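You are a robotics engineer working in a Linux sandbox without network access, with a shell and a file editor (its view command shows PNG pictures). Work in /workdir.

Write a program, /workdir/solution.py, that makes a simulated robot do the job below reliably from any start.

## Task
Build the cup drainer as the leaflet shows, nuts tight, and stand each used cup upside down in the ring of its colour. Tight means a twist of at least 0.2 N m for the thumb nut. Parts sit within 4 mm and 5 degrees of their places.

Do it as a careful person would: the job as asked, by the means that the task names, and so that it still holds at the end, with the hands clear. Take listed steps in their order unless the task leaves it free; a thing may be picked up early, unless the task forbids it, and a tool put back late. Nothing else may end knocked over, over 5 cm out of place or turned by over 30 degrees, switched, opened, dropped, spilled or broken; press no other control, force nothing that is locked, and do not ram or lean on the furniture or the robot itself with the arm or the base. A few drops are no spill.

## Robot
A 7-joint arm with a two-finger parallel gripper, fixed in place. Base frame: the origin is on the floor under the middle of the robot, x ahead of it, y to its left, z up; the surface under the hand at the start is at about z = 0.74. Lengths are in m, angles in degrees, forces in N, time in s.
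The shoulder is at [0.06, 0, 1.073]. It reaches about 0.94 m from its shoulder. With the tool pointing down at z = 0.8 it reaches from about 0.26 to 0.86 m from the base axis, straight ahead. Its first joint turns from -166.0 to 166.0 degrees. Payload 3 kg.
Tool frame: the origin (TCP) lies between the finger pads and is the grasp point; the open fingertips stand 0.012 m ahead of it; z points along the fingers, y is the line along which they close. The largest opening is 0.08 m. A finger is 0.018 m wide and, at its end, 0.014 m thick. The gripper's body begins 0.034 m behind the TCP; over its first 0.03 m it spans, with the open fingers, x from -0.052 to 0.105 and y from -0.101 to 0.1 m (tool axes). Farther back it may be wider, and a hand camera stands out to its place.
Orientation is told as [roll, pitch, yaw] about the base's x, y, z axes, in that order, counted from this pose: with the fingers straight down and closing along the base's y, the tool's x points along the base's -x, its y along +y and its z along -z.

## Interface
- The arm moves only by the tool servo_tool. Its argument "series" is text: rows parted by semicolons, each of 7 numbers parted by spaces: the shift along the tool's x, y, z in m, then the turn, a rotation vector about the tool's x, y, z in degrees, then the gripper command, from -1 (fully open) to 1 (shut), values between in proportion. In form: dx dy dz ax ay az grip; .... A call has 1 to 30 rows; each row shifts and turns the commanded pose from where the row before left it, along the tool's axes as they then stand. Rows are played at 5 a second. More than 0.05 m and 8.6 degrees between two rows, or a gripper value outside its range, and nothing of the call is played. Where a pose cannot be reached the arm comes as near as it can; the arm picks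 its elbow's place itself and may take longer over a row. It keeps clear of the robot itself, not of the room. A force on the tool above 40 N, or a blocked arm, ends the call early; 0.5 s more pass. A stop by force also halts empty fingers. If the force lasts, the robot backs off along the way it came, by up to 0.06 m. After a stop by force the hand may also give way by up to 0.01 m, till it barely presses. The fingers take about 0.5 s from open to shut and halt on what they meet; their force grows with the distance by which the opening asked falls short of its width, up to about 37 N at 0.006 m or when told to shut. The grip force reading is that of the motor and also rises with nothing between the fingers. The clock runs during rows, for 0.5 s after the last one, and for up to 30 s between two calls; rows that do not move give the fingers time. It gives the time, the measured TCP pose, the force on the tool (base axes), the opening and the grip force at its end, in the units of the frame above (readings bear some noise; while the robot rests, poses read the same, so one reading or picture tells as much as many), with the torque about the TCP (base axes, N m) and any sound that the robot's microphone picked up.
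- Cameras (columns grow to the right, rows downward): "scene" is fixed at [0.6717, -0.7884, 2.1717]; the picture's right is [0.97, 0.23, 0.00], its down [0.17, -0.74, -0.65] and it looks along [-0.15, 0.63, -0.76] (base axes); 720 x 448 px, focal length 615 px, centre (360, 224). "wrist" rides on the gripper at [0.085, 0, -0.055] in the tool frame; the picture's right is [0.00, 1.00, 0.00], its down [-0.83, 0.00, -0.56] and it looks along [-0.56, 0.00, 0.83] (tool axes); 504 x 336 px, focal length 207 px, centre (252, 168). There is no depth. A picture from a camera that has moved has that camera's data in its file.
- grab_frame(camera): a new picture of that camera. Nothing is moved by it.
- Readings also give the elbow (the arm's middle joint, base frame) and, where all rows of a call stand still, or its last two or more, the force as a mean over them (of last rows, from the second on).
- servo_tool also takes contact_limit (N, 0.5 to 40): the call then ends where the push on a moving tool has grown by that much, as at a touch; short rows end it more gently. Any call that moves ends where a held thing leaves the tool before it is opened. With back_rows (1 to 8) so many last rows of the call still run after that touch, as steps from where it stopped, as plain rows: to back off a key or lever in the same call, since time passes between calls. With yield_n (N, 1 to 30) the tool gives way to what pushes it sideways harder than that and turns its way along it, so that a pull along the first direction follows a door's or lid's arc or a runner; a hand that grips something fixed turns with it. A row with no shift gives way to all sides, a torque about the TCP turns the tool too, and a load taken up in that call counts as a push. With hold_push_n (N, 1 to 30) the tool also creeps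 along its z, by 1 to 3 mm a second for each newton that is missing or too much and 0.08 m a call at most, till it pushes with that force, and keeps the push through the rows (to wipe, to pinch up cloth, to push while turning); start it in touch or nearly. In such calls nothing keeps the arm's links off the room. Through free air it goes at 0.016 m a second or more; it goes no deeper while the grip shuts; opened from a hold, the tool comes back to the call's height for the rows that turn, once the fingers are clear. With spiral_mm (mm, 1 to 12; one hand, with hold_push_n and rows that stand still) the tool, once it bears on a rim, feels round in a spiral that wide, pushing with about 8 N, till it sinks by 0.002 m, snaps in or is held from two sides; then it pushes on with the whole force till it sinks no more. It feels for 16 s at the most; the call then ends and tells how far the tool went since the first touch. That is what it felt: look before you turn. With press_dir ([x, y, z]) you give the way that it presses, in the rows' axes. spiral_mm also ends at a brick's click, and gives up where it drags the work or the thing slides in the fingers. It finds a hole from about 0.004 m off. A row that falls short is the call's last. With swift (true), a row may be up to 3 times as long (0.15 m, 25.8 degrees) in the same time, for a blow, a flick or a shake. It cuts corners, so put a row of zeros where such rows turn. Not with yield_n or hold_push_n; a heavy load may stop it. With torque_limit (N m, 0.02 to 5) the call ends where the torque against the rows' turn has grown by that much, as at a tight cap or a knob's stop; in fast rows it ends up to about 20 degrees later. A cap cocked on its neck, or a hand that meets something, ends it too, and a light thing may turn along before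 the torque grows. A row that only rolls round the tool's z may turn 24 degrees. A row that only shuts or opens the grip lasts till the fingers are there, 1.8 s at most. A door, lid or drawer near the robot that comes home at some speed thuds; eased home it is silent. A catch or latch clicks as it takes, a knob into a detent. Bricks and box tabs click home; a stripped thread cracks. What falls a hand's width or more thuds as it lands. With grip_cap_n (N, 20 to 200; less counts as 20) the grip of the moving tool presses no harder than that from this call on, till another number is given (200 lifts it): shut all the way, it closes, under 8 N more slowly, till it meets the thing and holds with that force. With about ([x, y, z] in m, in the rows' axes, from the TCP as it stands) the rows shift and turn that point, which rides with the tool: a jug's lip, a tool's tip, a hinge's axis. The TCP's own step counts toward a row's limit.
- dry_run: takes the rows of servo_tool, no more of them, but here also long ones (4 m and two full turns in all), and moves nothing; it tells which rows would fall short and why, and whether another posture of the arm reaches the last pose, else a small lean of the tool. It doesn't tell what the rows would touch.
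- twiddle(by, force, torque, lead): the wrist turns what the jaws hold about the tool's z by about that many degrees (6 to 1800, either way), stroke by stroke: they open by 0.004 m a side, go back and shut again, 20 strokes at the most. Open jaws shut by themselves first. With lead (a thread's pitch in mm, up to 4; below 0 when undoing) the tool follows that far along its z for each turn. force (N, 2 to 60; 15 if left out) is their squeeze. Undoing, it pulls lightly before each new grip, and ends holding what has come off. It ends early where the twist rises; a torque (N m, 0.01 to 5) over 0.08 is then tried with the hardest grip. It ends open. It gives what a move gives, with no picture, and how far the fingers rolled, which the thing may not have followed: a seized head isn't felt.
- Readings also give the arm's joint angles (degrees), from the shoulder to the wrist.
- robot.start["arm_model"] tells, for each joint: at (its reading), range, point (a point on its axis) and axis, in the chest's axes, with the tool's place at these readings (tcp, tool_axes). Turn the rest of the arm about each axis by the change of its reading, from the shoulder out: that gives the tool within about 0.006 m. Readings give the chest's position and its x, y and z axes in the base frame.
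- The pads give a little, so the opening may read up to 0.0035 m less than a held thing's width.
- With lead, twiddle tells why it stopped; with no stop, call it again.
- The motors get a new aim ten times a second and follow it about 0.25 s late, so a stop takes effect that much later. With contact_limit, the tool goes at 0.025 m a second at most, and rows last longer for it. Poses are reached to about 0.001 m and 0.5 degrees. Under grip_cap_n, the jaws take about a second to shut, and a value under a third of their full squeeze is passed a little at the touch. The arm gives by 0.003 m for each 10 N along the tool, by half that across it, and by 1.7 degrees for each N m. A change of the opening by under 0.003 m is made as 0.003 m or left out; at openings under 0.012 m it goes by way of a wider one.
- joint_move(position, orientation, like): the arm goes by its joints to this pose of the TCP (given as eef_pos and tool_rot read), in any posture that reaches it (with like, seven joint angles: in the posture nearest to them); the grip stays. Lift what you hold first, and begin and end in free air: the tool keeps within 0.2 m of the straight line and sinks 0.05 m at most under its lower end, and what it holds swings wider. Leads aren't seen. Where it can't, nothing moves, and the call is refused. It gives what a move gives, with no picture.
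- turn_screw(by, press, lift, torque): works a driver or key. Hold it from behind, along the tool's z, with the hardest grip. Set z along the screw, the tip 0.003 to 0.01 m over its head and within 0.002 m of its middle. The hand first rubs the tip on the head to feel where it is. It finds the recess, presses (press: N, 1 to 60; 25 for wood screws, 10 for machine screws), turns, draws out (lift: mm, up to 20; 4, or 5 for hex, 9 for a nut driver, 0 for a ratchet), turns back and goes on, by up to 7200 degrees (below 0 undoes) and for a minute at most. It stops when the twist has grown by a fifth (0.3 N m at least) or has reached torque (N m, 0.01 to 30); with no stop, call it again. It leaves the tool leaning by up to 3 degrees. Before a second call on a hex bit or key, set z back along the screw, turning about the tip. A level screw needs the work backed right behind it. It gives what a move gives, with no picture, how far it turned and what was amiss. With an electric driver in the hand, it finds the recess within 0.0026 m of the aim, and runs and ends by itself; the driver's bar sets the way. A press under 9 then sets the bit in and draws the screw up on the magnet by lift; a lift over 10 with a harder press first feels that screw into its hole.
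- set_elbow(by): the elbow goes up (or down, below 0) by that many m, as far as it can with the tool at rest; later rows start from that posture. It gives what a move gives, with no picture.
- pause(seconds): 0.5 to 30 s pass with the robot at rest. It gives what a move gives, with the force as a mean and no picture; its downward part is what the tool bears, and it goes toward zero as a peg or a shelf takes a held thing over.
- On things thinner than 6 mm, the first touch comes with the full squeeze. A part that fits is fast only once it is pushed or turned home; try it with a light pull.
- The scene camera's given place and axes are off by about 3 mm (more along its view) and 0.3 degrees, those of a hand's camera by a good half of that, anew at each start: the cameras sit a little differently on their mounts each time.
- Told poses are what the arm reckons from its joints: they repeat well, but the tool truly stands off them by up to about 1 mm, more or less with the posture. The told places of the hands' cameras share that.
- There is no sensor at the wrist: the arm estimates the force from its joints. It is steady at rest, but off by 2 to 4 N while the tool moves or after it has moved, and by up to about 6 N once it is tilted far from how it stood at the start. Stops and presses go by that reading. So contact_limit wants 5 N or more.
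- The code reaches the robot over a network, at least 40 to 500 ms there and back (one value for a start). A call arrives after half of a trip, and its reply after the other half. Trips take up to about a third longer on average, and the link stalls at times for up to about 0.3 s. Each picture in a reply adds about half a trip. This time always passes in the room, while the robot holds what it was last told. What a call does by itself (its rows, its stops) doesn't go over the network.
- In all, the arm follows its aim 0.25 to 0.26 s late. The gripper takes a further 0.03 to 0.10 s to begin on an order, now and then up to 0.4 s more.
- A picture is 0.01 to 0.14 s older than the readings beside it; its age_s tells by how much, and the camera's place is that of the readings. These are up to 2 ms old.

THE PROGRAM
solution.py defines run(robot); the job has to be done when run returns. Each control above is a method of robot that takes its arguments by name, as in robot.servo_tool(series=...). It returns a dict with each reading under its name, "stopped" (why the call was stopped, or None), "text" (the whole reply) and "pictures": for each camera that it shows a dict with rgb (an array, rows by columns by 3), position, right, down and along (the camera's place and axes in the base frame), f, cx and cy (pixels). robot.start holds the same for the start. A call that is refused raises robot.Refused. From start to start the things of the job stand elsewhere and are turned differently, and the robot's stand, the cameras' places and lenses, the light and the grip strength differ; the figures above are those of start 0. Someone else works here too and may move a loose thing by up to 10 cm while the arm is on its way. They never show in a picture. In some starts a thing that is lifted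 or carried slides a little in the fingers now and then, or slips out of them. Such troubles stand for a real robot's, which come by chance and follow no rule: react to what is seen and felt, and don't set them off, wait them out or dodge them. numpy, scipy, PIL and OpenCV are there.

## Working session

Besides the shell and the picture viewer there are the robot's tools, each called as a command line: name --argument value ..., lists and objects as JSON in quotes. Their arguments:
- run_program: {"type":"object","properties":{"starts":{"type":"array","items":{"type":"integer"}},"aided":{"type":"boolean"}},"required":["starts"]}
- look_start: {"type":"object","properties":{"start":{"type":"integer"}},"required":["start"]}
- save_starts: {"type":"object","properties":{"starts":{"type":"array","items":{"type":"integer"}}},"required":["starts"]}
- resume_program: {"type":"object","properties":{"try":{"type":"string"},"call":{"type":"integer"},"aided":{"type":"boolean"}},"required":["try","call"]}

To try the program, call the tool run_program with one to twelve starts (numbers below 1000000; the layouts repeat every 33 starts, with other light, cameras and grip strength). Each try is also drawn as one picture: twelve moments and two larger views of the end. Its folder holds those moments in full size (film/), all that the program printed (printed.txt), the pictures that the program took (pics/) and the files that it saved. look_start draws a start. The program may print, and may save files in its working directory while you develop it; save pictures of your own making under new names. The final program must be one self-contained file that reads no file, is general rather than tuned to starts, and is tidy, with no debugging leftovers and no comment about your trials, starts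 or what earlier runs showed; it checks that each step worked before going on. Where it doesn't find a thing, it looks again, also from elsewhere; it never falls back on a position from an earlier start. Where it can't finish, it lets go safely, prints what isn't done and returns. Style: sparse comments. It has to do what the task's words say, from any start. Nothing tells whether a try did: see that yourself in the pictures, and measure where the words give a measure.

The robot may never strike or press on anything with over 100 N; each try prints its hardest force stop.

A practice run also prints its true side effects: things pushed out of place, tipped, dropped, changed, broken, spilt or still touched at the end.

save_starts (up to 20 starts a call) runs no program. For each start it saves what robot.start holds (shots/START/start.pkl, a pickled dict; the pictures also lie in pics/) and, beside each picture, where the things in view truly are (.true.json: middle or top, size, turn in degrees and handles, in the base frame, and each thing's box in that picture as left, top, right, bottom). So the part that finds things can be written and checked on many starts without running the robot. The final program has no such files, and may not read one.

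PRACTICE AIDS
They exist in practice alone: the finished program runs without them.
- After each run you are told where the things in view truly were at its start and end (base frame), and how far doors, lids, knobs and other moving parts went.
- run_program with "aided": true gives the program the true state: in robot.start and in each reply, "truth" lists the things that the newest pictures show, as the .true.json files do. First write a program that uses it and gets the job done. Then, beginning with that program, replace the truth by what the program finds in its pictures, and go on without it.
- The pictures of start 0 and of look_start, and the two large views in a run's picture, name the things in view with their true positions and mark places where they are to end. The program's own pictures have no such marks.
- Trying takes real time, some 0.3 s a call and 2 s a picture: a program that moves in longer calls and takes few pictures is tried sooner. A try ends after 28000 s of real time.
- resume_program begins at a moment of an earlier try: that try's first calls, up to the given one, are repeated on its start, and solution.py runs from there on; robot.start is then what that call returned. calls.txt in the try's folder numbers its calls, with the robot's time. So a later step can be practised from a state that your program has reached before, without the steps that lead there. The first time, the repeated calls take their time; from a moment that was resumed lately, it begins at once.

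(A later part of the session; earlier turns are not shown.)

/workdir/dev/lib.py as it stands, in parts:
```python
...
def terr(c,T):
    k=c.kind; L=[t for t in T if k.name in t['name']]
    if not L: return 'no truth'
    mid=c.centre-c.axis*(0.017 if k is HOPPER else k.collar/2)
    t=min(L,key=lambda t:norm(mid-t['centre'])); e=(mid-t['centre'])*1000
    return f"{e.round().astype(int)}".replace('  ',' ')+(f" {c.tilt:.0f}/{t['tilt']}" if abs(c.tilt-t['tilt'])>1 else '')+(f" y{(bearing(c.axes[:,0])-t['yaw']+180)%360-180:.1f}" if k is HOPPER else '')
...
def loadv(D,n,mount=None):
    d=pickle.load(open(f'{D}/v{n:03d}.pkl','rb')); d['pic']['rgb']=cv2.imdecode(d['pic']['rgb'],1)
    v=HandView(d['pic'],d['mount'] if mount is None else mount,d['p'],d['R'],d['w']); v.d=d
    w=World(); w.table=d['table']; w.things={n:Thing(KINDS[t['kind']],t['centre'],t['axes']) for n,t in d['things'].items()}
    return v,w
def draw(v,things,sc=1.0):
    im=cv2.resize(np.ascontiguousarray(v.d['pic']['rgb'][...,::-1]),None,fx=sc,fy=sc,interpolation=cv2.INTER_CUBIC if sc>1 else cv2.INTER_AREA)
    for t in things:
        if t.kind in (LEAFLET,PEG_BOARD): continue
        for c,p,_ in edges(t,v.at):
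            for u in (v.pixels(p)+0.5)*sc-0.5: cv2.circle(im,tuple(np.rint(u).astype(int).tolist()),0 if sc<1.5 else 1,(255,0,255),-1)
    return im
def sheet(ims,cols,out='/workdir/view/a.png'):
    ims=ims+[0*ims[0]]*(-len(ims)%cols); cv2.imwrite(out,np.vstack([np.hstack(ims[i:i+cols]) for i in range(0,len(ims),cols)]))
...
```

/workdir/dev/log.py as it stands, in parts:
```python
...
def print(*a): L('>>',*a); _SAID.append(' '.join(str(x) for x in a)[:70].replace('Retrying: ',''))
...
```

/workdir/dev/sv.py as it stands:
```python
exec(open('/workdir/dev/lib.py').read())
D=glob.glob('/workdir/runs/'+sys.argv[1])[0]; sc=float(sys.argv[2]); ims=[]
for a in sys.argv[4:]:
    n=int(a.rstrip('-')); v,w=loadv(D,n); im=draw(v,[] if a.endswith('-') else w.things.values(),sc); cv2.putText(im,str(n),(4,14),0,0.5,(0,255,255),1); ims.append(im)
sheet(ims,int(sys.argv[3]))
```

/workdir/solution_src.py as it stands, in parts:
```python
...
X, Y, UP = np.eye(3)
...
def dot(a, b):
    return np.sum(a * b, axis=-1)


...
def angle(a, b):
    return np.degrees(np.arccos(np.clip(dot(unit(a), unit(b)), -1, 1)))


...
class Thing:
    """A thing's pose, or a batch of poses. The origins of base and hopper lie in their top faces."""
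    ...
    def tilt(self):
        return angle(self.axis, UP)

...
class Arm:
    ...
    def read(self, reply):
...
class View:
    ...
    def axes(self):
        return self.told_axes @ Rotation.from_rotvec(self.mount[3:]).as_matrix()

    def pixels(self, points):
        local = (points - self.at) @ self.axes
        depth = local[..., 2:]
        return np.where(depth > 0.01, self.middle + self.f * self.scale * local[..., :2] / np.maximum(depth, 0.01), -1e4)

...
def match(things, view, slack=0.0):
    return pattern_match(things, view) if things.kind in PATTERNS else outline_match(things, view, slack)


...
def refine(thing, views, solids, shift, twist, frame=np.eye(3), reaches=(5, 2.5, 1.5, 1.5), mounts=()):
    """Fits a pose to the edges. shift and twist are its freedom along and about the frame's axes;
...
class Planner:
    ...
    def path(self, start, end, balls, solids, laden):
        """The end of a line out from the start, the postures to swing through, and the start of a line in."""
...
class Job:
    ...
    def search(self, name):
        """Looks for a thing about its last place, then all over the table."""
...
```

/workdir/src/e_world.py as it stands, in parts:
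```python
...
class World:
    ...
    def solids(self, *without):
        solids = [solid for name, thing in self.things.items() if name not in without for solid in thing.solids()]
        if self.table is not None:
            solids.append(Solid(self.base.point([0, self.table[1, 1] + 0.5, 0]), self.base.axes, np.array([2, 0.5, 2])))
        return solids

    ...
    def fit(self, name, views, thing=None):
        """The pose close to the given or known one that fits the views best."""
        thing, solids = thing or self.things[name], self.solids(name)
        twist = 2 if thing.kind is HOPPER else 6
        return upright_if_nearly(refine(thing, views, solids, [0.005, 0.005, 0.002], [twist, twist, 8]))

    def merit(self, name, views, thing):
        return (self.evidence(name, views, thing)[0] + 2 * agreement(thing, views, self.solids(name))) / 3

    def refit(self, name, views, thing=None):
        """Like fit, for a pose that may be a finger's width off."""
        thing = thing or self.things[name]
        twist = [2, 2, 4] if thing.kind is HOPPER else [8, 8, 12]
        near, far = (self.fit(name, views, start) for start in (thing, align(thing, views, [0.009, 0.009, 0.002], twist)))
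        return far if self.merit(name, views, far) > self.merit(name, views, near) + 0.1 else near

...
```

run_program --starts '[49,59,66,68,69,71,73,79]' --aided true

```text
start 49: the program ran to its end; ended at 1186 s after 700 calls; force stops 0; side effects: none; picture: runs/051_start49/film.png
truly, at the start (base frame, m): catch beaker middle [0.541, -0.179, 0.775], turned -170.0 degrees; drain hopper middle [0.549, 0.104, 0.765], turned -91.0 degrees; spacer tube middle [0.665, -0.141, 0.787], turned 17.0 degrees; spacer tube middle [0.605, -0.109, 0.777], turned -156.0 degrees; used orange cup middle [0.815, 0.182, 0.78], turned -138.0 degrees; used teal cup middle [0.758, 0.3, 0.78], turned 73.0 degrees; used green cup middle [0.541, 0.35, 0.78], turned -49.0 degrees; thumb nut middle [0.616, -0.161, 0.747], turned -167.0 degrees; thumb nut middle [0.705, -0.099, 0.75], turned -179.0 degrees
truly, at the end (base frame, m): catch beaker middle [0.72, 0.09, 0.795], turned -161.0 degrees; drain hopper middle [0.72, 0.09, 0.86], turned -90.0 degrees; spacer tube middle [0.721, -0.052, 0.797], turned -3.0 degrees; spacer tube middle [0.72, 0.232, 0.797], turned -158.0 degrees; used orange cup middle [0.72, 0.172, 0.917], turned 13.0 degrees; used teal cup middle [0.72, 0.09, 0.917], turned -25.0 degrees; used green cup middle [0.72, 0.008, 0.917], turned -135.0 degrees; thumb nut middle [0.72, 0.232, 0.884], turned -112.0 degrees; thumb nut middle [0.72, -0.052, 0.884], turned 167.0 degrees; drainer leaflet middle [1.009, 0.036, 0.873], turned -83.0 degrees; peg board middle [0.755, -0.135, 0.753], turned -90.0 degrees
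truly, parts that move: red mailer left inner wall turns from 90 (shut) to 0 (open) degrees: 0 at the start, 0 to 0.1 on the way, 0 at the end; red mailer left wall top turns from 90 (shut) to 0 (open) degrees: 0 at the start, -0.1 to 0 on the way, -0 at the end; red mailer left outer wall turns from 90 (shut) to 0 (open) degrees: -0 at the start, -0 to -0 on the way, -0 at the end; red mailer left back ear turns from 90 (shut) to 0 (open) degrees: 0 at the start, 0 to 0 on the way, -0 at the end; red mailer left front ear turns from 90 (shut) to 0 (open) degrees: -0 at the start, -0 to -0 on the way, -0 at the end; red mailer left lid wing turns from 90 (shut) to 0 (open) degrees: 0 at the start, 0 to 0 on the way, 0 at the end; red mailer back wall turns from 90 (shut) to 0 (open) degrees: -0 at the start, -0.1 to -0 on the way, -0.1 at the end; red mailer front wall turns from 90 (shut) to 0 (open) degrees: 0 at the start, 0 to 0 on the way, 0 at the end
the second nut lies differently x1 | The drainer is built and the cups stand in their rings. x1

start 59: the program ran to its end; ended at 1209 s after 482 calls; force stops 0; side effects: none; picture: runs/051_start59/film.png
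truly, at the start (base frame, m): catch beaker middle [0.664, 0.096, 0.775], turned -54.0 degrees; drain hopper middle [0.493, 0.227, 0.765], turned -42.0 degrees; spacer tube middle [0.636, 0.438, 0.777], turned -34.0 degrees; spacer tube middle [0.909, 0.265, 0.773], turned 134.0 degrees; used orange cup middle [0.468, 0.519, 0.78], turned 117.0 degrees; used teal cup middle [0.629, 0.696, 0.78], turned 78.0 degrees; used green cup middle [0.332, 0.408, 0.78], turned 177.0 degrees; thumb nut middle [0.778, 0.317, 0.747], turned -128.0 degrees; thumb nut middle [0.757, 0.133, 0.757], turned -22.0 degrees
truly, at the end (base frame, m): catch beaker middle [0.623, 0.325, 0.795], turned 11.0 degrees; drain hopper middle [0.622, 0.326, 0.86], turned -45.0 degrees; spacer tube middle [0.522, 0.425, 0.797], turned -41.0 degrees; spacer tube middle [0.723, 0.224, 0.797], turned 122.0 degrees; used orange cup middle [0.468, 0.519, 0.78], turned 117.0 degrees; used teal cup middle [0.629, 0.696, 0.78], turned 78.0 degrees; used green cup middle [0.332, 0.408, 0.78], turned 177.0 degrees; thumb nut middle [0.723, 0.225, 0.884], turned -51.0 degrees; thumb nut middle [0.522, 0.426, 0.884], turned 10.0 degrees; drainer leaflet middle [0.86, 0.467, 0.873], turned -46.0 degrees; peg board middle [0.806, 0.19, 0.753], turned -45.0 degrees
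truly, parts that move: red mailer left inner wall turns from 90 (shut) to 0 (open) degrees: 0 at the start, -0.1 to 0 on the way, 0 at the end; red mailer left wall top turns from 90 (shut) to 0 (open) degrees: 0 at the start, -0.1 to 0 on the way, -0 at the end; red mailer left outer wall turns from 90 (shut) to 0 (open) degrees: -0 at the start, -0 to 0.1 on the way, -0 at the end; red mailer left back ear turns from 90 (shut) to 0 (open) degrees: 0 at the start, 0 to 0 on the way, 0 at the end; red mailer left front ear turns from 90 (shut) to 0 (open) degrees: -0 at the start, -0 to -0 on the way, -0 at the end; red mailer front wall turns from 90 (shut) to 0 (open) degrees: 0 at the start, 0 to 0 on the way, 0 at the end; red mailer left lid wing turns from 90 (shut) to 0 (open) degrees: 0 at the start, 0 to 0 on the way, -0 at the end
^^^^^^^^^^^^^^^^
  File "solution.py", line 1348, in travel
    stopped = arm.swing(ps, Rs, postures[last])
  File "solution.py", line 354, in swing
    stopped = self.read(self.robot.joint_move(position=ps[-1].tolist(), orientation=rpy.tolist(), like=q.tolist()))
                        ~~~~~~~~~~~~~~~~~~~~~^^^^^^^^^^^^^^^^^^^^^^^^^^^^^^^^^^^^^^^^^^^^^^^^^^^^^^^^^^^^^^^^^^^^^
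  File "solution.py", line 1847, in f
    if _CALLS[0]>1500 or time.time()-_W0>1800: raise RuntimeError('dev limit')
                                               ^^^^^^^^^^^^^^^^^^^^^^^^^^^^^^^
RuntimeError: dev limit

stopped in row 2: the held thing left the tool; the commande x1 | the second nut is not in the fingers x1 | there is no way to put the orange cup down x24 | there is no way to put the green cup down x24 | there is no way to put the teal cup down x24

start 66: the program ran to its end; ended at 1297 s after 608 calls; force stops 0; side effects: none; picture: runs/051_start66/film.png
truly, at the start (base frame, m): catch beaker middle [0.53, 0.139, 0.775], turned 65.0 degrees; drain hopper middle [0.381, 0.291, 0.765], turned -44.0 degrees; spacer tube middle [0.544, 0.026, 0.777], turned 55.0 degrees; spacer tube middle [0.71, 0.38, 0.777], turned 96.0 degrees; used orange cup middle [0.503, 0.571, 0.78], turned -19.0 degrees; used teal cup middle [0.315, 0.561, 0.78], turned -12.0 degrees; used green cup middle [0.229, 0.473, 0.78], turned -65.0 degrees; thumb nut middle [0.789, 0.294, 0.747], turned 24.0 degrees; thumb nut middle [0.69, 0.188, 0.747], turned -1.0 degrees; drainer leaflet middle [0.683, 0.642, 0.873], turned -50.0 degrees; peg board middle [0.665, 0.262, 0.753], turned -45.0 degrees
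truly, at the end (base frame, m): catch beaker middle [0.481, 0.396, 0.795], turned -39.0 degrees; drain hopper middle [0.481, 0.396, 0.86], turned -45.0 degrees; spacer tube middle [0.581, 0.295, 0.797], turned 0.0 degrees; spacer tube middle [0.381, 0.496, 0.797], turned -179.0 degrees; used orange cup middle [0.423, 0.455, 0.917], turned -8.0 degrees; used teal cup middle [0.481, 0.396, 0.917], turned 147.0 degrees; used green cup middle [0.539, 0.337, 0.917], turned -49.0 degrees; thumb nut middle [0.581, 0.296, 0.884], turned 119.0 degrees; thumb nut middle [0.38, 0.496, 0.884], turned 1.0 degrees; peg board middle [0.665, 0.262, 0.753], turned -45.0 degrees; drainer leaflet middle [0.683, 0.642, 0.873], turned -50.0 degrees
truly, parts that move: red mailer left inner wall turns from 90 (shut) to 0 (open) degrees: 0 at the start, 0 to 0 on the way, -0 at the end; red mailer left wall top turns from 90 (shut) to 0 (open) degrees: 0 at the start, 0 to 0 on the way, -0 at the end; red mailer left back ear turns from 90 (shut) to 0 (open) degrees: 0 at the start, 0 to 0 on the way, 0 at the end; red mailer left outer wall turns from 90 (shut) to 0 (open) degrees: -0 at the start, -0 to 0.1 on the way, 0.1 at the end; red mailer left lid wing turns from 90 (shut) to 0 (open) degrees: 0 at the start, 0 to 0 on the way, -0 at the end; red mailer left front ear turns from 90 (shut) to 0 (open) degrees: -0 at the start, -0 to -0 on the way, 0 at the end; red mailer back wall turns from 90 (shut) to 0 (open) degrees: -0 at the start, -0 to -0 on the way, -0 at the end; red mailer tuck flap turns from 90 (shut) to 0 (open) degrees: -0 at the start, -0 to -0 on the way, -0 at the end
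the fingers met something on the way to the hopper x1 | The drainer is built and the cups stand in their rings. x1

start 68: the program ran to its end; ended at 1316 s after 572 calls; force stops 0; side effects: none; picture: runs/051_start68/film.png
truly, at the start (base frame, m): catch beaker middle [0.497, 0.123, 0.775], turned 58.0 degrees; drain hopper middle [0.32, 0.284, 0.765], turned -37.0 degrees; spacer tube middle [0.455, 0.477, 0.777], turned 84.0 degrees; spacer tube middle [0.719, 0.367, 0.777], turned -172.0 degrees; used orange cup middle [0.365, 0.561, 0.78], turned 35.0 degrees; used teal cup middle [0.235, 0.57, 0.78], turned -56.0 degrees; used green cup middle [0.142, 0.459, 0.78], turned 127.0 degrees; thumb nut middle [0.727, 0.239, 0.747], turned 65.0 degrees; thumb nut middle [0.573, 0.414, 0.747], turned -164.0 degrees; drainer leaflet middle [0.589, 0.633, 0.873], turned -47.0 degrees
truly, at the end (base frame, m): catch beaker middle [0.41, 0.396, 0.795], turned 102.0 degrees; drain hopper middle [0.41, 0.396, 0.86], turned -45.0 degrees; spacer tube middle [0.31, 0.497, 0.797], turned 149.0 degrees; spacer tube middle [0.51, 0.296, 0.797], turned 153.0 degrees; used orange cup middle [0.352, 0.454, 0.917], turned 70.0 degrees; used teal cup middle [0.41, 0.396, 0.917], turned 147.0 degrees; used green cup middle [0.468, 0.339, 0.917], turned -124.0 degrees; thumb nut middle [0.31, 0.496, 0.884], turned 113.0 degrees; thumb nut middle [0.511, 0.296, 0.884], turned 140.0 degrees; drainer leaflet middle [0.589, 0.633, 0.873], turned -47.0 degrees; peg board middle [0.594, 0.262, 0.753], turned -45.0 degrees
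truly, parts that move: red mailer left inner wall turns from 90 (shut) to 0 (open) degrees: 0 at the start, 0 to 0 on the way, 0 at the end; red mailer left wall top turns from 90 (shut) to 0 (open) degrees: 0 at the start, 0 to 0 on the way, 0 at the end; red mailer left outer wall turns from 90 (shut) to 0 (open) degrees: -0 at the start, -0 to -0 on the way, -0 at the end; red mailer left back ear turns from 90 (shut) to 0 (open) degrees: 0 at the start, 0 to 0 on the way, 0 at the end; red mailer left front ear turns from 90 (shut) to 0 (open) degrees: -0 at the start, -0 to -0 on the way, -0 at the end; red mailer left lid wing turns from 90 (shut) to 0 (open) degrees: 0 at the start, 0 to 0 on the way, 0 at the end; red mailer back wall turns from 90 (shut) to 0 (open) degrees: -0 at the start, -0 to -0 on the way, -0 at the end; red mailer front wall turns from 90 (shut) to 0 (open) degrees: 0 at the start, 0 to 0 on the way, 0 at the end
The drainer is built and the cups stand in their rings. x1

start 69: the program ran to its end; ended at 1119 s after 618 calls; force stops 0; side effects: none; picture: runs/051_start69/film.png
truly, at the start (base frame, m): catch beaker middle [0.632, 0.442, 0.775], turned -157.0 degrees; drain hopper middle [0.397, 0.304, 0.765], turned -44.0 degrees; spacer tube middle [0.532, 0.165, 0.777], turned -55.0 degrees; spacer tube middle [0.684, 0.186, 0.777], turned 48.0 degrees; used orange cup middle [0.308, 0.548, 0.78], turned -140.0 degrees; used teal cup middle [0.442, 0.617, 0.78], turned -94.0 degrees; used green cup middle [0.214, 0.458, 0.78], turned 122.0 degrees; thumb nut middle [0.639, 0.274, 0.757], turned 152.0 degrees; thumb nut middle [0.591, 0.135, 0.747], turned -44.0 degrees; peg board middle [0.67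, 0.278, 0.753], turned -38.0 degrees
truly, at the end (base frame, m): catch beaker middle [0.481, 0.397, 0.795], turned 168.0 degrees; drain hopper middle [0.48, 0.396, 0.86], turned -45.0 degrees; spacer tube middle [0.38, 0.497, 0.797], turned 54.0 degrees; used orange cup middle [0.423, 0.454, 0.917], turned -132.0 degrees; used teal cup middle [0.48, 0.397, 0.917], turned -100.0 degrees; used green cup middle [0.539, 0.339, 0.917], turned -124.0 degrees; thumb nut middle [0.38, 0.496, 0.884], turned 46.0 degrees; thumb nut middle [0.581, 0.296, 0.884], turned 12.0 degrees; peg board middle [0.67, 0.278, 0.753], turned -38.0 degrees; drainer leaflet middle [0.701, 0.618, 0.873], turned -44.0 degrees
truly, parts that move: red mailer left inner wall turns from 90 (shut) to 0 (open) degrees: 0 at the start, 0 to 0 on the way, -0 at the end; red mailer left wall top turns from 90 (shut) to 0 (open) degrees: 0 at the start, 0 to 0 on the way, -0 at the end; red mailer left outer wall turns from 90 (shut) to 0 (open) degrees: -0 at the start, -0 to -0 on the way, 0 at the end; red mailer left back ear turns from 90 (shut) to 0 (open) degrees: 0 at the start, 0 to 0 on the way, 0 at the end; red mailer left front ear turns from 90 (shut) to 0 (open) degrees: -0 at the start, -0 to -0 on the way, -0 at the end; red mailer left lid wing turns from 90 (shut) to 0 (open) degrees: 0 at the start, 0 to 0 on the way, 0 at the end; red mailer back wall turns from 90 (shut) to 0 (open) degrees: -0 at the start, -0 to -0 on the way, -0 at the end; red mailer lid turns from 90 (shut) to 0 (open) degrees: -0 at the start, -0 to -0 on the way, 0 at the end
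stopped in row 2: the held thing left the tool; the commande x1 | the hopper is not in the fingers x1 | stopped in row 4: the held thing left the tool; the commande x2 | the first nut is not in the fingers x1 | the orange cup is not in the fingers x1 | The drainer is built and the cups stand in their rings. x1

start 71: the program ran to its end; ended at 1444 s after 699 calls; force stops 0; side effects: drainer cup green broken; drainer cup teal is still touched; picture: runs/051_start71/film.png
truly, at the start (base frame, m): catch beaker middle [0.82, 0.439, 0.775], turned 179.0 degrees; drain hopper middle [0.421, 0.468, 0.765], turned 138.0 degrees; spacer tube middle [0.49, 0.639, 0.777], turned 139.0 degrees; spacer tube middle [0.606, 0.586, 0.777], turned 103.0 degrees; used orange cup middle [0.306, 0.68, 0.78], turned 72.0 degrees; used teal cup middle [0.38, 0.762, 0.78], turned 75.0 degrees; used green cup middle [0.195, 0.597, 0.78], turned 37.0 degrees; thumb nut middle [0.256, 0.505, 0.747], turned -110.0 degrees; thumb nut middle [0.602, 0.353, 0.757], turned -90.0 degrees; red mailer left front ear middle [0.658, 0.134, 0.741], turned to -0.0 degrees (shut 90.0, open 0.0); red mailer front wall middle [0.735, 0.056, 0.741], turned to 0.0 degrees (shut 90.0, open 0.0); red mailer left inner wall middle [0.666, 0.246, 0.741], turned to 0.0 degrees (shut 90.0, open 0.0); red mailer left wall top middle [0.689, 0.223, 0.741], turned to 0.0 degrees (shut 90.0, open 0.0); red mailer left outer wall middle [0.712, 0.2, 0.741], turned to -0.0 degrees (shut 90.0, open 0.0); red mailer middle [0.795, 0.117, 0.741], turned -45.0 degrees
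truly, at the end (base frame, m): catch beaker middle [0.48, 0.538, 0.795], turned -27.0 degrees; drain hopper middle [0.481, 0.537, 0.86], turned -45.0 degrees; spacer tube middle [0.38, 0.638, 0.797], turned -118.0 degrees; spacer tube middle [0.582, 0.436, 0.797], turned 78.0 degrees; used orange cup middle [0.424, 0.596, 0.917], turned 77.0 degrees; used teal cup middle [0.73, 0.309, 0.77], turned -153.0 degrees; used green cup middle [0.537, 0.483, 0.917], turned -11.0 degrees; thumb nut middle [0.581, 0.437, 0.884], turned -97.0 degrees; thumb nut middle [0.38, 0.638, 0.884], turned -70.0 degrees; red mailer left back ear middle [0.781, 0.256, 0.742], turned to 0.1 degrees (shut 90.0, open 0.0); red mailer left wall top middle [0.692, 0.227, 0.742], turned to -0.1 degrees (shut 90.0, open 0.0); red mailer left inner wall middle [0.67, 0.25, 0.742], turned to 0.1 degrees (shut 90.0, open 0.0); red mailer left outer wall middle [0.715, 0.203, 0.742], turned to 0.0 degrees (shut 90.0, open 0.0); red mailer left lid wing middle [0.851, 0.309, 0.742], turned to 0.0 degrees (shut 90.0, open 0.0); peg board middle [0.66, 0.408, 0.753], turned -48.0 degrees; red mailer left front ear middle [0.66, 0.139, 0.742], turned to 0.0 degrees (shut 90.0, open 0.0)
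truly, parts that move: red mailer left front ear turns from 90 (shut) to 0 (open) degrees: -0 at the start, -0 to -0 on the way, 0 at the end; red mailer front wall turns from 90 (shut) to 0 (open) degrees: 0 at the start, 0 to 0 on the way, 0 at the end; red mailer left inner wall turns from 90 (shut) to 0 (open) degrees: 0 at the start, 0 to 0.1 on the way, 0.1 at the end; red mailer left wall top turns from 90 (shut) to 0 (open) degrees: 0 at the start, -0.1 to 0 on the way, -0.1 at the end; red mailer left outer wall turns from 90 (shut) to 0 (open) degrees: -0 at the start, -0 to -0 on the way, 0 at the end; red mailer left back ear turns from 90 (shut) to 0 (open) degrees: 0 at the start, 0 to 0.1 on the way, 0.1 at the end; red mailer left lid wing turns from 90 (shut) to 0 (open) degrees: 0 at the start, 0 to 0 on the way, 0 at the end; red mailer back wall turns from 90 (shut) to 0 (open) degrees: -0 at the start, -0 to -0 on the way, 0 at the end
 File "solution.py", line 1529, in grip_gently
    arm.wait()
    ~~~~~~~~^^
  File "solution.py", line 379, in wait
    return self.play([[0] * 6] * rows)
           ~~~~~~~~~^^^^^^^^^^^^^^^^^^
  File "solution.py", line 323, in play
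    stopped = self.read(self.robot.servo_tool(series=series, **options))
                        ~~~~~~~~~~~~~~~~~~~~~^^^^^^^^^^^^^^^^^^^^^^^^^^
  File "solution.py", line 1847, in f
    if _CALLS[0]>1500 or time.time()-_W0>1800: raise RuntimeError('dev limit')
                                               ^^^^^^^^^^^^^^^^^^^^^^^^^^^^^^^
RuntimeError: dev limit

not where it was: beaker x1 | the green cup is not in the fingers x3 | the green cup lies differently x1 | stopped in row 1: the held thing left the tool; the commande x1 | the held thing left the tool; the commanded pose is now the  x2

start 73: the program ran to its end; ended at 1082 s after 591 calls; force stops 0; side effects: none; picture: runs/051_start73/film.png
truly, at the start (base frame, m): catch beaker middle [0.546, 0.038, 0.775], turned 99.0 degrees; drain hopper middle [0.385, 0.196, 0.765], turned -37.0 degrees; spacer tube middle [0.811, 0.226, 0.777], turned -165.0 degrees; spacer tube middle [0.76, 0.106, 0.777], turned 146.0 degrees; used orange cup middle [0.282, 0.457, 0.78], turned 76.0 degrees; used teal cup middle [0.495, 0.461, 0.78], turned 82.0 degrees; used green cup middle [0.391, 0.575, 0.78], turned 174.0 degrees; thumb nut middle [0.745, 0.197, 0.747], turned -162.0 degrees; thumb nut middle [0.582, 0.35, 0.747], turned 69.0 degrees
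truly, at the end (base frame, m): catch beaker middle [0.48, 0.325, 0.795], turned -106.0 degrees; drain hopper middle [0.481, 0.326, 0.86], turned -45.0 degrees; spacer tube middle [0.581, 0.225, 0.797], turned 113.0 degrees; spacer tube middle [0.38, 0.426, 0.797], turned -149.0 degrees; used orange cup middle [0.422, 0.384, 0.917], turned -83.0 degrees; used teal cup middle [0.481, 0.326, 0.917], turned 9.0 degrees; used green cup middle [0.539, 0.268, 0.917], turned 72.0 degrees; thumb nut middle [0.38, 0.426, 0.884], turned -168.0 degrees; thumb nut middle [0.581, 0.225, 0.884], turned -14.0 degrees; drainer leaflet middle [0.687, 0.535, 0.873], turned -41.0 degrees; peg board middle [0.665, 0.191, 0.753], turned -45.0 degrees
truly, parts that move: red mailer left inner wall turns from 90 (shut) to 0 (open) degrees: 0 at the start, 0 to 0 on the way, 0 at the end; red mailer left wall top turns from 90 (shut) to 0 (open) degrees: 0 at the start, 0 to 0 on the way, -0 at the end; red mailer left outer wall turns from 90 (shut) to 0 (open) degrees: -0 at the start, -0 to -0 on the way, 0 at the end; red mailer left back ear turns from 90 (shut) to 0 (open) degrees: 0 at the start, 0 to 0 on the way, 0 at the end; red mailer left front ear turns from 90 (shut) to 0 (open) degrees: -0 at the start, -0 to -0 on the way, -0 at the end; red mailer left lid wing turns from 90 (shut) to 0 (open) degrees: 0 at the start, 0 to 0 on the way, 0 at the end; red mailer front wall turns from 90 (shut) to 0 (open) degrees: 0 at the start, 0 to 0 on the way, 0 at the end; red mailer lid turns from 90 (shut) to 0 (open) degrees: -0 at the start, -0 to -0 on the way, 0 at the end
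not where it was: second nut x1 | The drainer is built and the cups stand in their rings. x1

start 79: the program ran to its end; ended at 1022 s after 592 calls; force stops 0; side effects: none; picture: runs/051_start79/film.png
truly, at the start (base frame, m): catch beaker middle [0.771, 0.244, 0.775], turned 149.0 degrees; drain hopper middle [0.387, 0.274, 0.765], turned 121.0 degrees; spacer tube middle [0.64, 0.332, 0.777], turned 92.0 degrees; spacer tube middle [0.67, 0.172, 0.777], turned -122.0 degrees; used orange cup middle [0.327, 0.574, 0.78], turned 123.0 degrees; used teal cup middle [0.624, 0.43, 0.78], turned -83.0 degrees; used green cup middle [0.212, 0.48, 0.78], turned 13.0 degrees; thumb nut middle [0.536, 0.523, 0.747], turned 38.0 degrees; thumb nut middle [0.552, 0.151, 0.747], turned 25.0 degrees
truly, at the end (base frame, m): catch beaker middle [0.481, 0.396, 0.795], turned -126.0 degrees; drain hopper middle [0.482, 0.395, 0.86], turned -45.0 degrees; spacer tube middle [0.582, 0.295, 0.797], turned -77.0 degrees; used orange cup middle [0.424, 0.454, 0.917], turned 33.0 degrees; used teal cup middle [0.482, 0.396, 0.917], turned 106.0 degrees; used green cup middle [0.541, 0.338, 0.917], turned -11.0 degrees; thumb nut middle [0.38, 0.496, 0.884], turned -51.0 degrees; thumb nut middle [0.581, 0.296, 0.884], turned 72.0 degrees; peg board middle [0.665, 0.262, 0.753], turned -45.0 degrees; drainer leaflet middle [0.639, 0.656, 0.873], turned -43.0 degrees
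truly, parts that move: red mailer left inner wall turns from 90 (shut) to 0 (open) degrees: 0 at the start, 0 to 0 on the way, -0 at the end; red mailer left wall top turns from 90 (shut) to 0 (open) degrees: 0 at the start, 0 to 0.3 on the way, 0.3 at the end; red mailer left outer wall turns from 90 (shut) to 0 (open) degrees: -0 at the start, -0 to -0 on the way, 0 at the end; red mailer left back ear turns from 90 (shut) to 0 (open) degrees: 0 at the start, 0 to 0 on the way, -0 at the end; red mailer left front ear turns from 90 (shut) to 0 (open) degrees: -0 at the start, -0 to -0 on the way, -0 at the end; red mailer left lid wing turns from 90 (shut) to 0 (open) degrees: 0 at the start, 0 to 0 on the way, -0 at the end; red mailer back wall turns from 90 (shut) to 0 (open) degrees: -0 at the start, -0 to -0 on the way, 0 at the end; red mailer lid turns from 90 (shut) to 0 (open) degrees: -0 at the start, -0 to -0 on the way, -0 at the end
the orange cup lies differently x1 | The drainer is built and the cups stand in their rings. x1
```

```bash
cd /workdir; awk '/FETCH green cup/{f=1} f' runs/051_start71/log.txt | cut -c1-170 | head -130
```

```text
[c289 v50 t762 cpu80] FETCH green cup 
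[c289 v50 t762 cpu82] take [-21.7   0.   21.5] lean-60.0 side0.0 yaw150 tilt-60 roll0 cost4.6 q [ 97  54  -7  83 -42  85 -38]
  watch v51 0.72/1.0 a0.67 (-1.1 0.4 0.3) 
  watch v52 0.84/0.7 a0.59 (-1.1 0.3 0.6) 
  jaws 60.3 0.0612 4.2
  jaws 58.7 0.0595 9.8
  STOP servo_tool stopped in row 1: the held thing left the tool; the commanded pose is now the measured one
[c308 v53 t794 cpu83] SEARCH green cup
 find green cup False  
 find green cup True 0.92/3.6 a0.54 (-0.9 0.2 0.6)
>> Retrying: the green cup is not in the fingers
[c348 v64 t853 cpu92] FETCH green cup 
[c348 v64 t853 cpu94] take [-21.7   0.   21.5] lean-60.0 side0.0 yaw153 tilt-60 roll0 cost4.6 q [ 98  52  -7  87 -45  82 -38]
  watch v65 0.74/1.0 a0.57 (3.0 0.9 -3.2) 7/0 ALONE
  watch v66 0.45/0.7 a0.56 (3.3 0.6 -4.4) 7/0 
  jaws 60.5 0.0612 4.9
  jaws 58.9 0.0597 9.9
  STOP servo_tool stopped in row 2: the held thing left the tool; the commanded pose is now the measured one
  TEXT servo_tool heard: crack
[c365 v66 t885 cpu94] SEARCH green cup
 find green cup False  
 find green cup True 0.92/3.5 a0.48 (-0.6 0.2 1.2)
>> Retrying: the green cup is not in the fingers
[c404 v77 t946 cpu104] FETCH green cup 
[c404 v77 t946 cpu106] take [-21.7   0.   21.5] lean-60.0 side0.0 yaw157 tilt-60 roll0 cost5.1 q [ 99  51  -8  89 -47  80 -39]
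  watch v78 0.51/1.0 a0.27 (-0.2 0.5 1.1) 
  watch v79 0.72/0.9 a0.40 (-9.1 -10.0 2.3) 27/0 ALONE
>> Retrying: the green cup lies differently
[c414 v79 t969 cpu107] FETCH green cup 
[c414 v79 t969 cpu109] take [0. 0. 5.] lean-80.0 side0.0 yaw-130 tilt-53 roll-3 cost4.5 q [ 108   38  -26  119 -118   25  -22]
  watch v80 0.50/1.0 a0.27 (-8.6 -10.2 2.4) 27/0 
  watch v81 0.80/0.7 a0.27 (-8.0 -10.3 1.9) 27/0 
  jaws 52.1 0.0525 14.8
  STOP servo_tool stopped in row 1: the held thing left the tool; the commanded pose is now the measured one
  jaws 50.5 0.0512 3.6
  hold v82 0.66/0.7 a0.17 [ 0.  -0.   5.6] lean-79.7 side0.0 w 0.0512 3.8 (-9.4 -9.1 2.2) 27/0
[c432 v82 t995 cpu111] put base [0.34  0.02  0.008] tilt80
  REFUSED joint_move it found no way there; nothing moved
  hold v83 0.81/0.7 a0.19 [ 0.  -0.   5.6] lean-79.7 side0.0 w 0.0508 1.9 (1.0 -8.7 10.0) 80/59
  STOP servo_tool stopped in row 1: the held thing left the tool; the commanded pose is now the measured one
>> Retrying: stopped in row 1: the held thing left the tool; the commanded pose is now the measured one
[c445 v84 t1030 cpu114] SEARCH green cup
 find green cup True 0.89/3.0 a0.64 (-0.9 -0.3 0.1) 81/81
>> Retrying: the green cup is not in the fingers
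[c459 v87 t1053 cpu117] FETCH green cup 
[c459 v87 t1053 cpu119] take [19.2  0.  16.1] lean-130.0 side0.0 yaw-82 tilt-49 roll2 cost5.0 q [ 6 62 12 74 49 55 60]
  watch v88 0.91/1.0 a0.58 (-0.6 -0.3 -0.3) 81/81 
  watch v89 0.86/1.0 a0.38 (-0.6 -0.7 -0.1) 81/81 
  jaws 44.9 0.0455 14.0
  STOP servo_tool stopped in row 1: the held thing left the tool; the commanded pose is now the measured one
  jaws 43.3 0.045 6.1
  hold v90 0.92/0.8 a0.62 [18.8 -0.1 16.8] lean-134.2 side-0.4 w 0.045 5.6 (-0.3 -1.4 -1.0) 85/82
[c478 v90 t1084 cpu123] put base [0.34 0.02 0.02] tilt180
  hold v91 0.85/0.8 a0.62 [21.   0.8 17.3] lean-135.8 side0.8 w 0.0445 4.7 (0.5 0.7 0.5) 178/177
  lower True [-0.1 -0.2  2.2] yaw111 tilt44 roll1
  left v92 0.89/0.9 a0.40 off [-0.1 -0.1 -0.1] (-0.8 3.8 -0.2) 180/180
[c492 v92 t1108 cpu124] FETCH green cup 
[c492 v92 t1108 cpu125] take [ 0.  0. 25.] lean-180.0 side0.0 yaw80 tilt0 roll0 cost1.1 q [ 25  54   0  75   0  51 -55]
  watch v93 0.82/1.0 a0.55 (0.0 0.8 -0.2) 180/180 
  watch v94 0.85/1.0 a0.62 (0.4 1.6 -0.1) 180/180 
  jaws 44.8 0.0457 7.7
  hold v95 0.84/0.9 a0.79 [-1.5  0.8 25.4] lean177.3 side-0.3 w 0.0455 7.4 (0.3 1.6 -0.3) 177/180
[c506 v95 t1128 cpu125] put hopper [0.082 0.    0.04 ] tilt180
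  STOP joint_move the held thing left the tool; the commanded pose is now the measured one
>> Retrying: the held thing left the tool; the commanded pose is now the measured one
  hold v96 0.78/0.9 a0.36 [-1.5  0.8 25.4] lean177.3 side-0.3 w 0.045 5.5 (2.6 -1.2 3.3) 179/178
[c512 v96 t1138 cpu126] put hopper [0.082 0.    0.04 ] tilt180
  STOP joint_move the held thing left the tool; the commanded pose is now the measured one
>> Retrying: the held thing left the tool; the commanded pose is now the measured one
  hold v97 0.81/0.8 a0.65 [ 3.1  0.5 32.4] lean173.0 side-0.0 w 0.0445 3.2 (2.8 -0.4 2.2) 174/178
[c518 v97 t1149 cpu126] put hopper [0.082 0.    0.04 ] tilt180
  hold v98 0.77/0.8 a0.56 [ 2.   0.6 34.5] lean174.5 side-1.9 w 0.0445 2.3 (-1.2 0.0 0.2) 177/173
  sighted hopper [ 0.2  0.5 -0.1] -0.01
  hold v99 0.68/0.5 a0.54 [ 2.   0.6 34.5] lean174.5 side-1.9 w 0.0445 2.9 (-0.3 0.4 -0.2) 180/174
  lower True [ 0.3  0.3 -0.5] yaw-35 tilt-6 roll-2
  left v100 0.75/0.5 a0.40 off [ 0.1  0.6 -0. ] (1.5 -2.4 0.3) 180/179
[c534 v100 t1174 cpu128] FETCH orange cup 
[c534 v100 t1174 cpu130] take [-21.7   0.   21.5] lean-60.0 side0.0 yaw170 tilt-60 roll0 cost4.8 q [ 92  59 -12  77 -56  66 -52]
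  watch v101 0.78/1.0 a0.69 (0.1 -4.5 -1.1) 7/0 ALONE
  watch v102 0.73/0.7 a0.52 (0.5 -2.0 -0.8) 
  jaws 60.2 0.0628 14.0
  hold v103 0.65/0.7 a0.08 [-21.1   3.5  21.8] lean-61.5 side-0.0 w 0.0625 14.1 (-0.2 -10.1 -0.3) 7/0
[c550 v103 t1200 cpu132] put base [0.34  0.02  0.008] tilt80
  hold v104 0.43/0.7 a0.20 [-21.1   3.5  21.8] lean-61.5 side-0.0 w 0.0625 12.9 (7.9 4.1 -0.5) 80/80
  lower True [-0.2  0.3 -0.3] yaw-60 tilt19 roll-0
[c565 v105 t1229 cpu135] SEARCH orange cup
 find orange cup True 0.74/3.0 a0.81 (-0.2 -0.4 -1.1) 82/81
  left v108 0.79/1.0 a0.78 off [-4.4 -1.4 -0.4] (-0.2 -0.4 -1.1) 82/81
[c577 v108 t1249 cpu138] FETCH orange cup 
[c577 v108 t1249 cpu141] take [19.2  0.  16.1] lean-130.0 side0.0 yaw-68 tilt-48 roll1 cost2.5 q [ 7 69 10 61 41 69 58]
  watch v109 0.81/1.0 a0.73 (-0.1 -0.6 -0.9) 81/81 
  watch v110 0.78/1.0 a0.66 (0.2 -0.8 -0.0) 81/81 
  jaws 44.9 0.0485 18.5
  hold v111 0.67/0.8 a0.58 [19.2 -0.1 15.6] lean-129.9 side-0.0 w 0.048 16.2 (0.4 -0.7 -0.0) 81/81
[c592 v111 t1275 cpu144] put base [0.34 0.02 0.02] tilt180
  hold v112 0.80/0.8 a0.53 [21.4  0.2 16.6] lean-132.5 side0.6 w 0.0475 14.1 (0.4 -1.1 0.0) 178/178
  lower True [-0.1  0.3  2.4] yaw101 tilt48 roll1
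  left v113 0.76/0.8 a0.70 off [ 0.7 -0.1 -0.1] (-1.0 0.9 -0.1) 180/180
[c606 v113 t1299 cpu146] FETCH orange cup 
[c606 v113 t1299 cpu146] take [ 0.  0. 25.] lean-180.0 side0.0 yaw70 tilt-0 roll-0 cost0.2 q [ 25  54   0  75   0  51 -45]
  watch v114 0.92/1.0 a0.70 (-0.1 0.4 -0.3) 180/180 
  watch v115 0.74/1.0 a0.64 (0.0 0.2 0.1) 180/180 
  jaws 45.0 0.0483 17.8
  hold v116 0.66/0.9 a0.45 [ 0.3  0.  24.5] lean179.8 side0.0 w 0.048 16.8 (0.4 -0.7 0.1) 180/180
[c621 v116 t1321 cpu147] put hopper [-0.082  0.     0.04 ] tilt180
  hold v117 0.67/0.9 a0.51 [ 1.1  0.8 24.5] lean179.8 side0.4 w 0.0475 15.6 (0.4 -2.0 0.8) 180/180
  sighted hopper [ 0.4 -1.  -0.1] -0.02
  hold v118 0.72/0.9 a0.52 [ 1.1  0.8 24.5] lean179.8 side0.4 w 0.0475 15.6 (0.6 -1.4 1.6) 180/180
  lower False [-0.2  0.2 11. ] yaw135 tilt-0 roll0
  hold v119 0.62/0.9 a0.49 [ 1.6  1.1 24.3] lean179.6 side0.1 w 0.0475 15.0 (0.7 -2.1 1.0) 180/180
  sighted hopper [ 0.5 -1.1 -0.2] -0.02
  hold v120 0.60/0.5 a0.52 [ 1.6  1.1 24.3] lean179.6 side0.1 w 0.0475 15.2 (0.3 -2.2 1.2) 180/180
  lower True [-0.4  0.4  0.6] yaw135 tilt-0 roll0
  left v121 0.60/0.6 a0.62 off [0.6 1.3 0.1] (-0.6 -0.2 0.6) 180/180
[c643 v121 t1350 cpu149] FETCH teal cup 
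[c643 v121 t1350 cpu151] take [-21.7   0.   21.5] lean-60.0 side0.0 yaw180 tilt-60 roll-0 cost5.5 q [ 84  76 -14  46 -54  61 -69]
  watch v122 0.81/1.0 a0.65 (-0.5 0.4 0.4) 
  watch v123 0.78/0.6 a0.63 (-0.3 0.1 0.7) 
  jaws 60.1 0.0645 16.6
  hold v124 0.45/0.7 a0.26 [-20.8  -0.1  22. ] lean-59.8 side0.0 w 0.063 16.8 (-0.8 0.6 0.5)
[c658 v124 t1374 cpu152] put base [0.34  0.02  0.008] tilt80
  hold v125 0.63/0.6 a0.22 [-20.8  -0.1  22. ] lean-59.8 side0.0 w 0.063 16.9 (0.1 -0.2 2.0) 80/78
  lower True [-0.1  0.4  1.1] yaw-60 tilt20 roll0
[c674 v126 t1401 cpu155] SEARCH teal cup
 find teal cup True 0.88/3.0 a0.87 (-0.6 -0.7 0.3) 81/81
  left v129 0.88/1.0 a0.86 off [-4.9 -2.7  0.1] (-0.6 -0.7 0.3) 81/81
[c686 v129 t1420 cpu157] FETCH teal cup 
[c686 v129 t1420 cpu160] take [19.2  0.  16.1] lean-130.0 side0.0 yaw-49 tilt-50 roll-10 cost3.1 q [ 6 69 10 60 43 69 44]
  watch v130 0.87/1.0 a0.78 (-0.3 -0.6 0.0) 81/81 
  watch v131 0.83/1.0 a0.58 (-0.1 -0.5 0.2) 81/81 
```

```bash
cd /workdir; python dev/sv.py 051_start71 0.85 3 51 52 53 54 65 66 79 101 103
```

```text
(no output)
```

View /workdir/view/a.png

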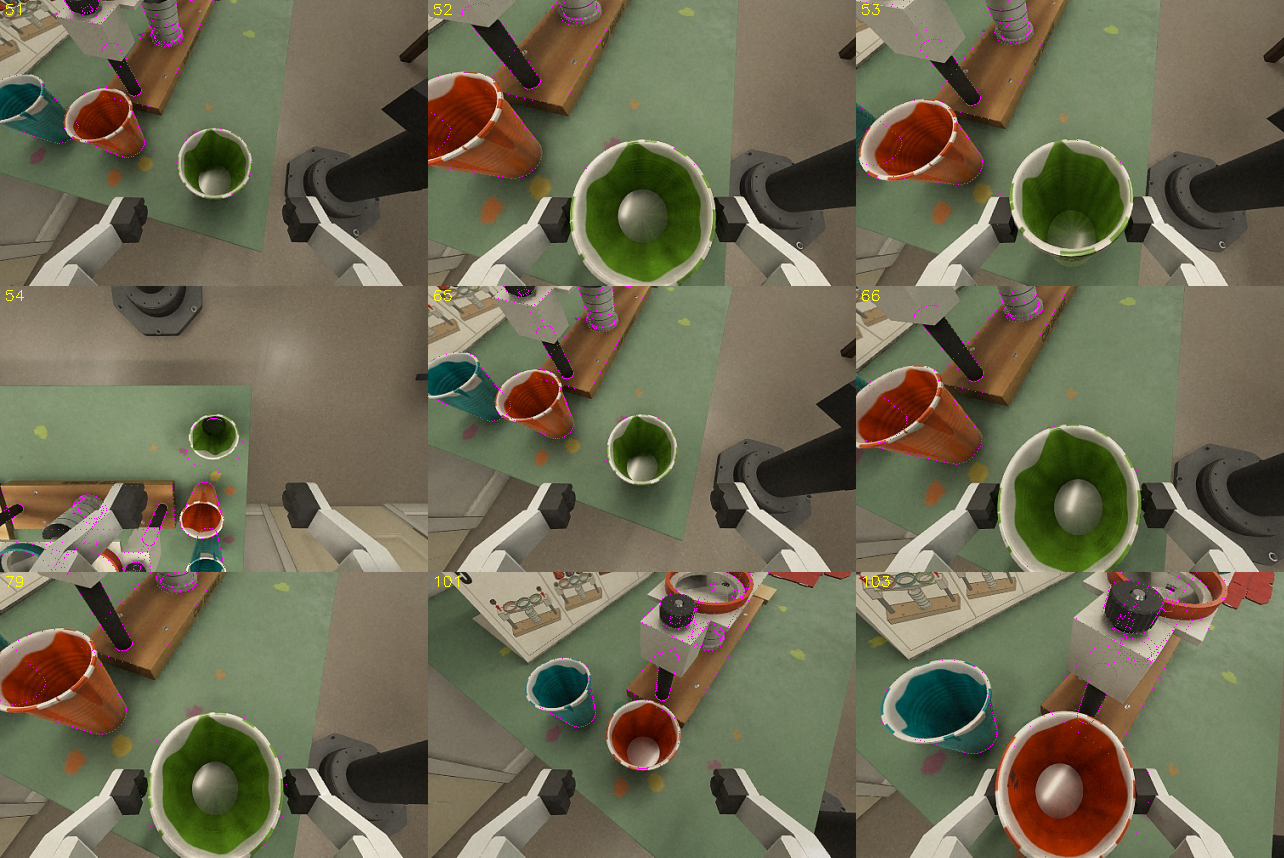

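```bash
cd /workdir; cat > dev/t51.py <<'E'
import re,glob,os,collections,sys
import numpy as np
S=collections.defaultdict(list)
for D in sorted(glob.glob('/workdir/runs/0[3-9]*')):
    if not os.path.exists(D+'/log.txt') or int(D[14:17])<35: continue
    name=None; cur=None
    for l in open(D+'/log.txt'):
        m=re.search(r'FETCH (\w+ \w+|\w+)',l)
        if m: name=m.group(1); cur=None
        m=re.search(r'take \[\s*(\S+)\s+(\S+)\s+(\S+)\s*\] lean(\S+) side(\S+) yaw\S+ tilt(\S+)',l)
        if m and 'cup' in name:
            cur={'jaws':[],'ev':[],'D':D[14:]}; S[(round(float(m.group(4))/10)*10,round(float(m.group(1))),round(float(m.group(3))))].append(cur)
        if cur is None: continue
        m=re.match(r'  jaws (\S+) (\S+) (\S+)',l)
        if m and float(m.group(1))<70: cur['jaws'].append([float(x) for x in m.groups()])
        for k,t in (('left the tool','L'),('crack','C'),('SEARCH','S'),('differently','D'),('slid','s'),('ALONE','A'),('lower False','F')):
            if k in l and t not in cur['ev']: cur['ev'].append(t)
for k in sorted(S):
    v=S[k]; j=np.array([c['jaws'][0] for c in v if c['jaws']]).reshape(-1,3)
    ev=collections.Counter(e for c in v for e in c['ev'])
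    print(k,len(v),'' if not len(j) else f'ask {j[:,0].mean():.1f} w {j[:,1].min()*1e3:.1f}-{j[:,1].max()*1e3:.1f} F {j[:,2].min():.0f}-{j[:,2].max():.0f}',dict(ev))
E
python dev/t51.py
```

```text
Traceback (most recent call last):
  File "/workdir/dev/t51.py", line 11, in <module>
    if m and 'cup' in name:
             ^^^^^^^^^^^^^
TypeError: argument of type 'NoneType' is not iterable
```

```bash
cd /workdir; sed -i "s/name=None; cur=None/name=''; cur=None/" dev/t51.py; python dev/t51.py
```

```text
(-180, 0, 25) 120 ask 44.7 w 45.7-48.8 F 8-19 {'S': 5, 'F': 3, 'L': 1}
(-170, 4, 25) 1 ask 44.5 w 48.5-48.5 F 13-13 {}
(-140, 14, 24) 1 ask 44.2 w 46.9-46.9 F 11-11 {}
(-130, 19, 16) 125 ask 44.8 w 45.5-48.8 F 8-19 {'S': 43, 'A': 2, 'L': 5, 'D': 1}
(-110, 24, 9) 1 ask 44.9 w 47.1-47.1 F 12-12 {'S': 1}
(-90, 0, 0) 5 ask 51.9 w 53.7-54.5 F 7-14 {'S': 2}
(-80, 0, 5) 1 ask 52.1 w 52.5-52.5 F 15-15 {'L': 1, 'S': 1}
(-60, -22, 22) 15 ask 60.3 w 60.8-65.5 F 3-19 {'S': 11, 'L': 3, 'A': 4, 'C': 1, 'D': 1}
(-50, -19, 25) 6 ask 60.6 w 65.0-65.8 F 15-17 {'S': 4, 'L': 1}
(-30, -12, 22) 1 ask 57.6 w 60.5-60.5 F 9-9 {}
(-20, -10, 27) 1 ask 60.2 w 64.4-64.4 F 12-12 {'S': 1}
(-20, -8, 27) 1 ask 59.6 w 61.6-61.6 F 8-8 {}
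(-10, -4, 25) 5 ask 57.5 w 59.5-60.5 F 9-12 {'S': 4}
(0, 0, 25) 32 ask 57.3 w 55.9-60.5 F 3-15 {'S': 7, 'L': 4, 'C': 1, 'A': 3, 'D': 1}
(10, 4, 25) 5 ask 57.4 w 59.2-60.1 F 8-14 {'S': 1}
(20, 9, 24) 3 ask 57.6 w 59.3-60.3 F 10-14 {}
(30, 12, 22) 21 ask 57.4 w 59.0-61.0 F 9-16 {'S': 10}
(40, 16, 24) 68 ask 60.0 w 61.8-66.4 F 12-20 {'S': 36}
(50, 19, 25) 16 ask 60.7 w 62.5-66.1 F 8-18 {'S': 11, 'L': 2}
(90, 0, 0) 1 ask 52.0 w 53.6-53.6 F 14-14 {'S': 1}
```

```bash
cd /workdir; cat > dev/t52.py <<'E'
exec(open('/workdir/dev/lib.py').read())
ims=[]
for n,name in ((51,'green cup'),(65,'green cup'),(101,'orange cup'),(102,'orange cup'),(122,'teal cup'),(79,'green cup')):
    v,w=loadv('/workdir/runs/051_start71',n); t=w.things[name]
    tr=[x for x in v.d['truth'] if name in x['name']][0]; T=Thing(t.kind,np.array(tr['centre']),np.eye(3))
    f=w.fit(name,[v],T); r=w.refit(name,[v],t); u=refine(t if t.tilt<1 else T,[v],w.solids(name),[0.005,0.005,0.002],0.01)
    print(n,'axis angle',round(float(angle(v.at-T.centre,UP))),*[f'{k} {w.merit(name,[v],x):.2f} {terr(x,v.d["truth"])} |' for k,x in (('prior',t),('true',T),('fit',f),('refit',r),('up',u))])
    im=draw(v,[T],4); c=(v.pixels(T.centre+0.03*UP)*4).astype(int); h=int(0.05*v.f/dot(T.centre+0.04*UP-v.at,v.axes[:,2])*4*1.1)
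    im=cv2.copyMakeBorder(im,600,600,600,600,0); ims.append(cv2.resize(im[600+c[1]-h:600+c[1]+h,600+c[0]-h:600+c[0]+h],(400,400),interpolation=cv2.INTER_AREA))
sheet(ims,3)
E
python dev/t52.py
```

```text
51 axis angle 17 prior 0.67 [-1 1 1] | true 0.52 [0 0 0] | fit 0.62 [-2 1 0] | refit 0.77 [1 2 0] 5/0 | up 0.71 [-1 0 0] |
65 axis angle 17 prior 0.39 [-1 0 1] | true 0.34 [0 0 0] | fit 0.43 [-2 1 0] | refit 0.62 [ 3 1 -3] 7/0 | up 0.38 [0 1 0] |
101 axis angle 17 prior 0.43 [-1 0 1] | true 0.39 [0 0 0] | fit 0.57 [-1 1 0] 4/0 | refit 0.72 [ 0 -4 -1] 7/0 | up 0.49 [-1 0 1] |
102 axis angle 8 prior 0.64 [ 0 -4 -1] 7/0 | true 0.52 [0 0 0] | fit 0.50 [ 0 0 -1] | refit 0.54 [ 0 -4 -1] 8/0 | up 0.60 [ 0 -1 -1] |
122 axis angle 16 prior 0.70 [0 1 0] | true 0.70 [0 0 0] | fit 0.67 [0 0 0] | refit 0.69 [-1 0 0] | up 0.69 [0 0 0] |
79 axis angle 5 prior 0.35 [0 0 1] | true 0.32 [0 0 0] | fit 0.48 [-1 -1 0] | refit 0.50 [ -9 -10  2] 27/0 | up 0.51 [ 0 1 -1] |
```

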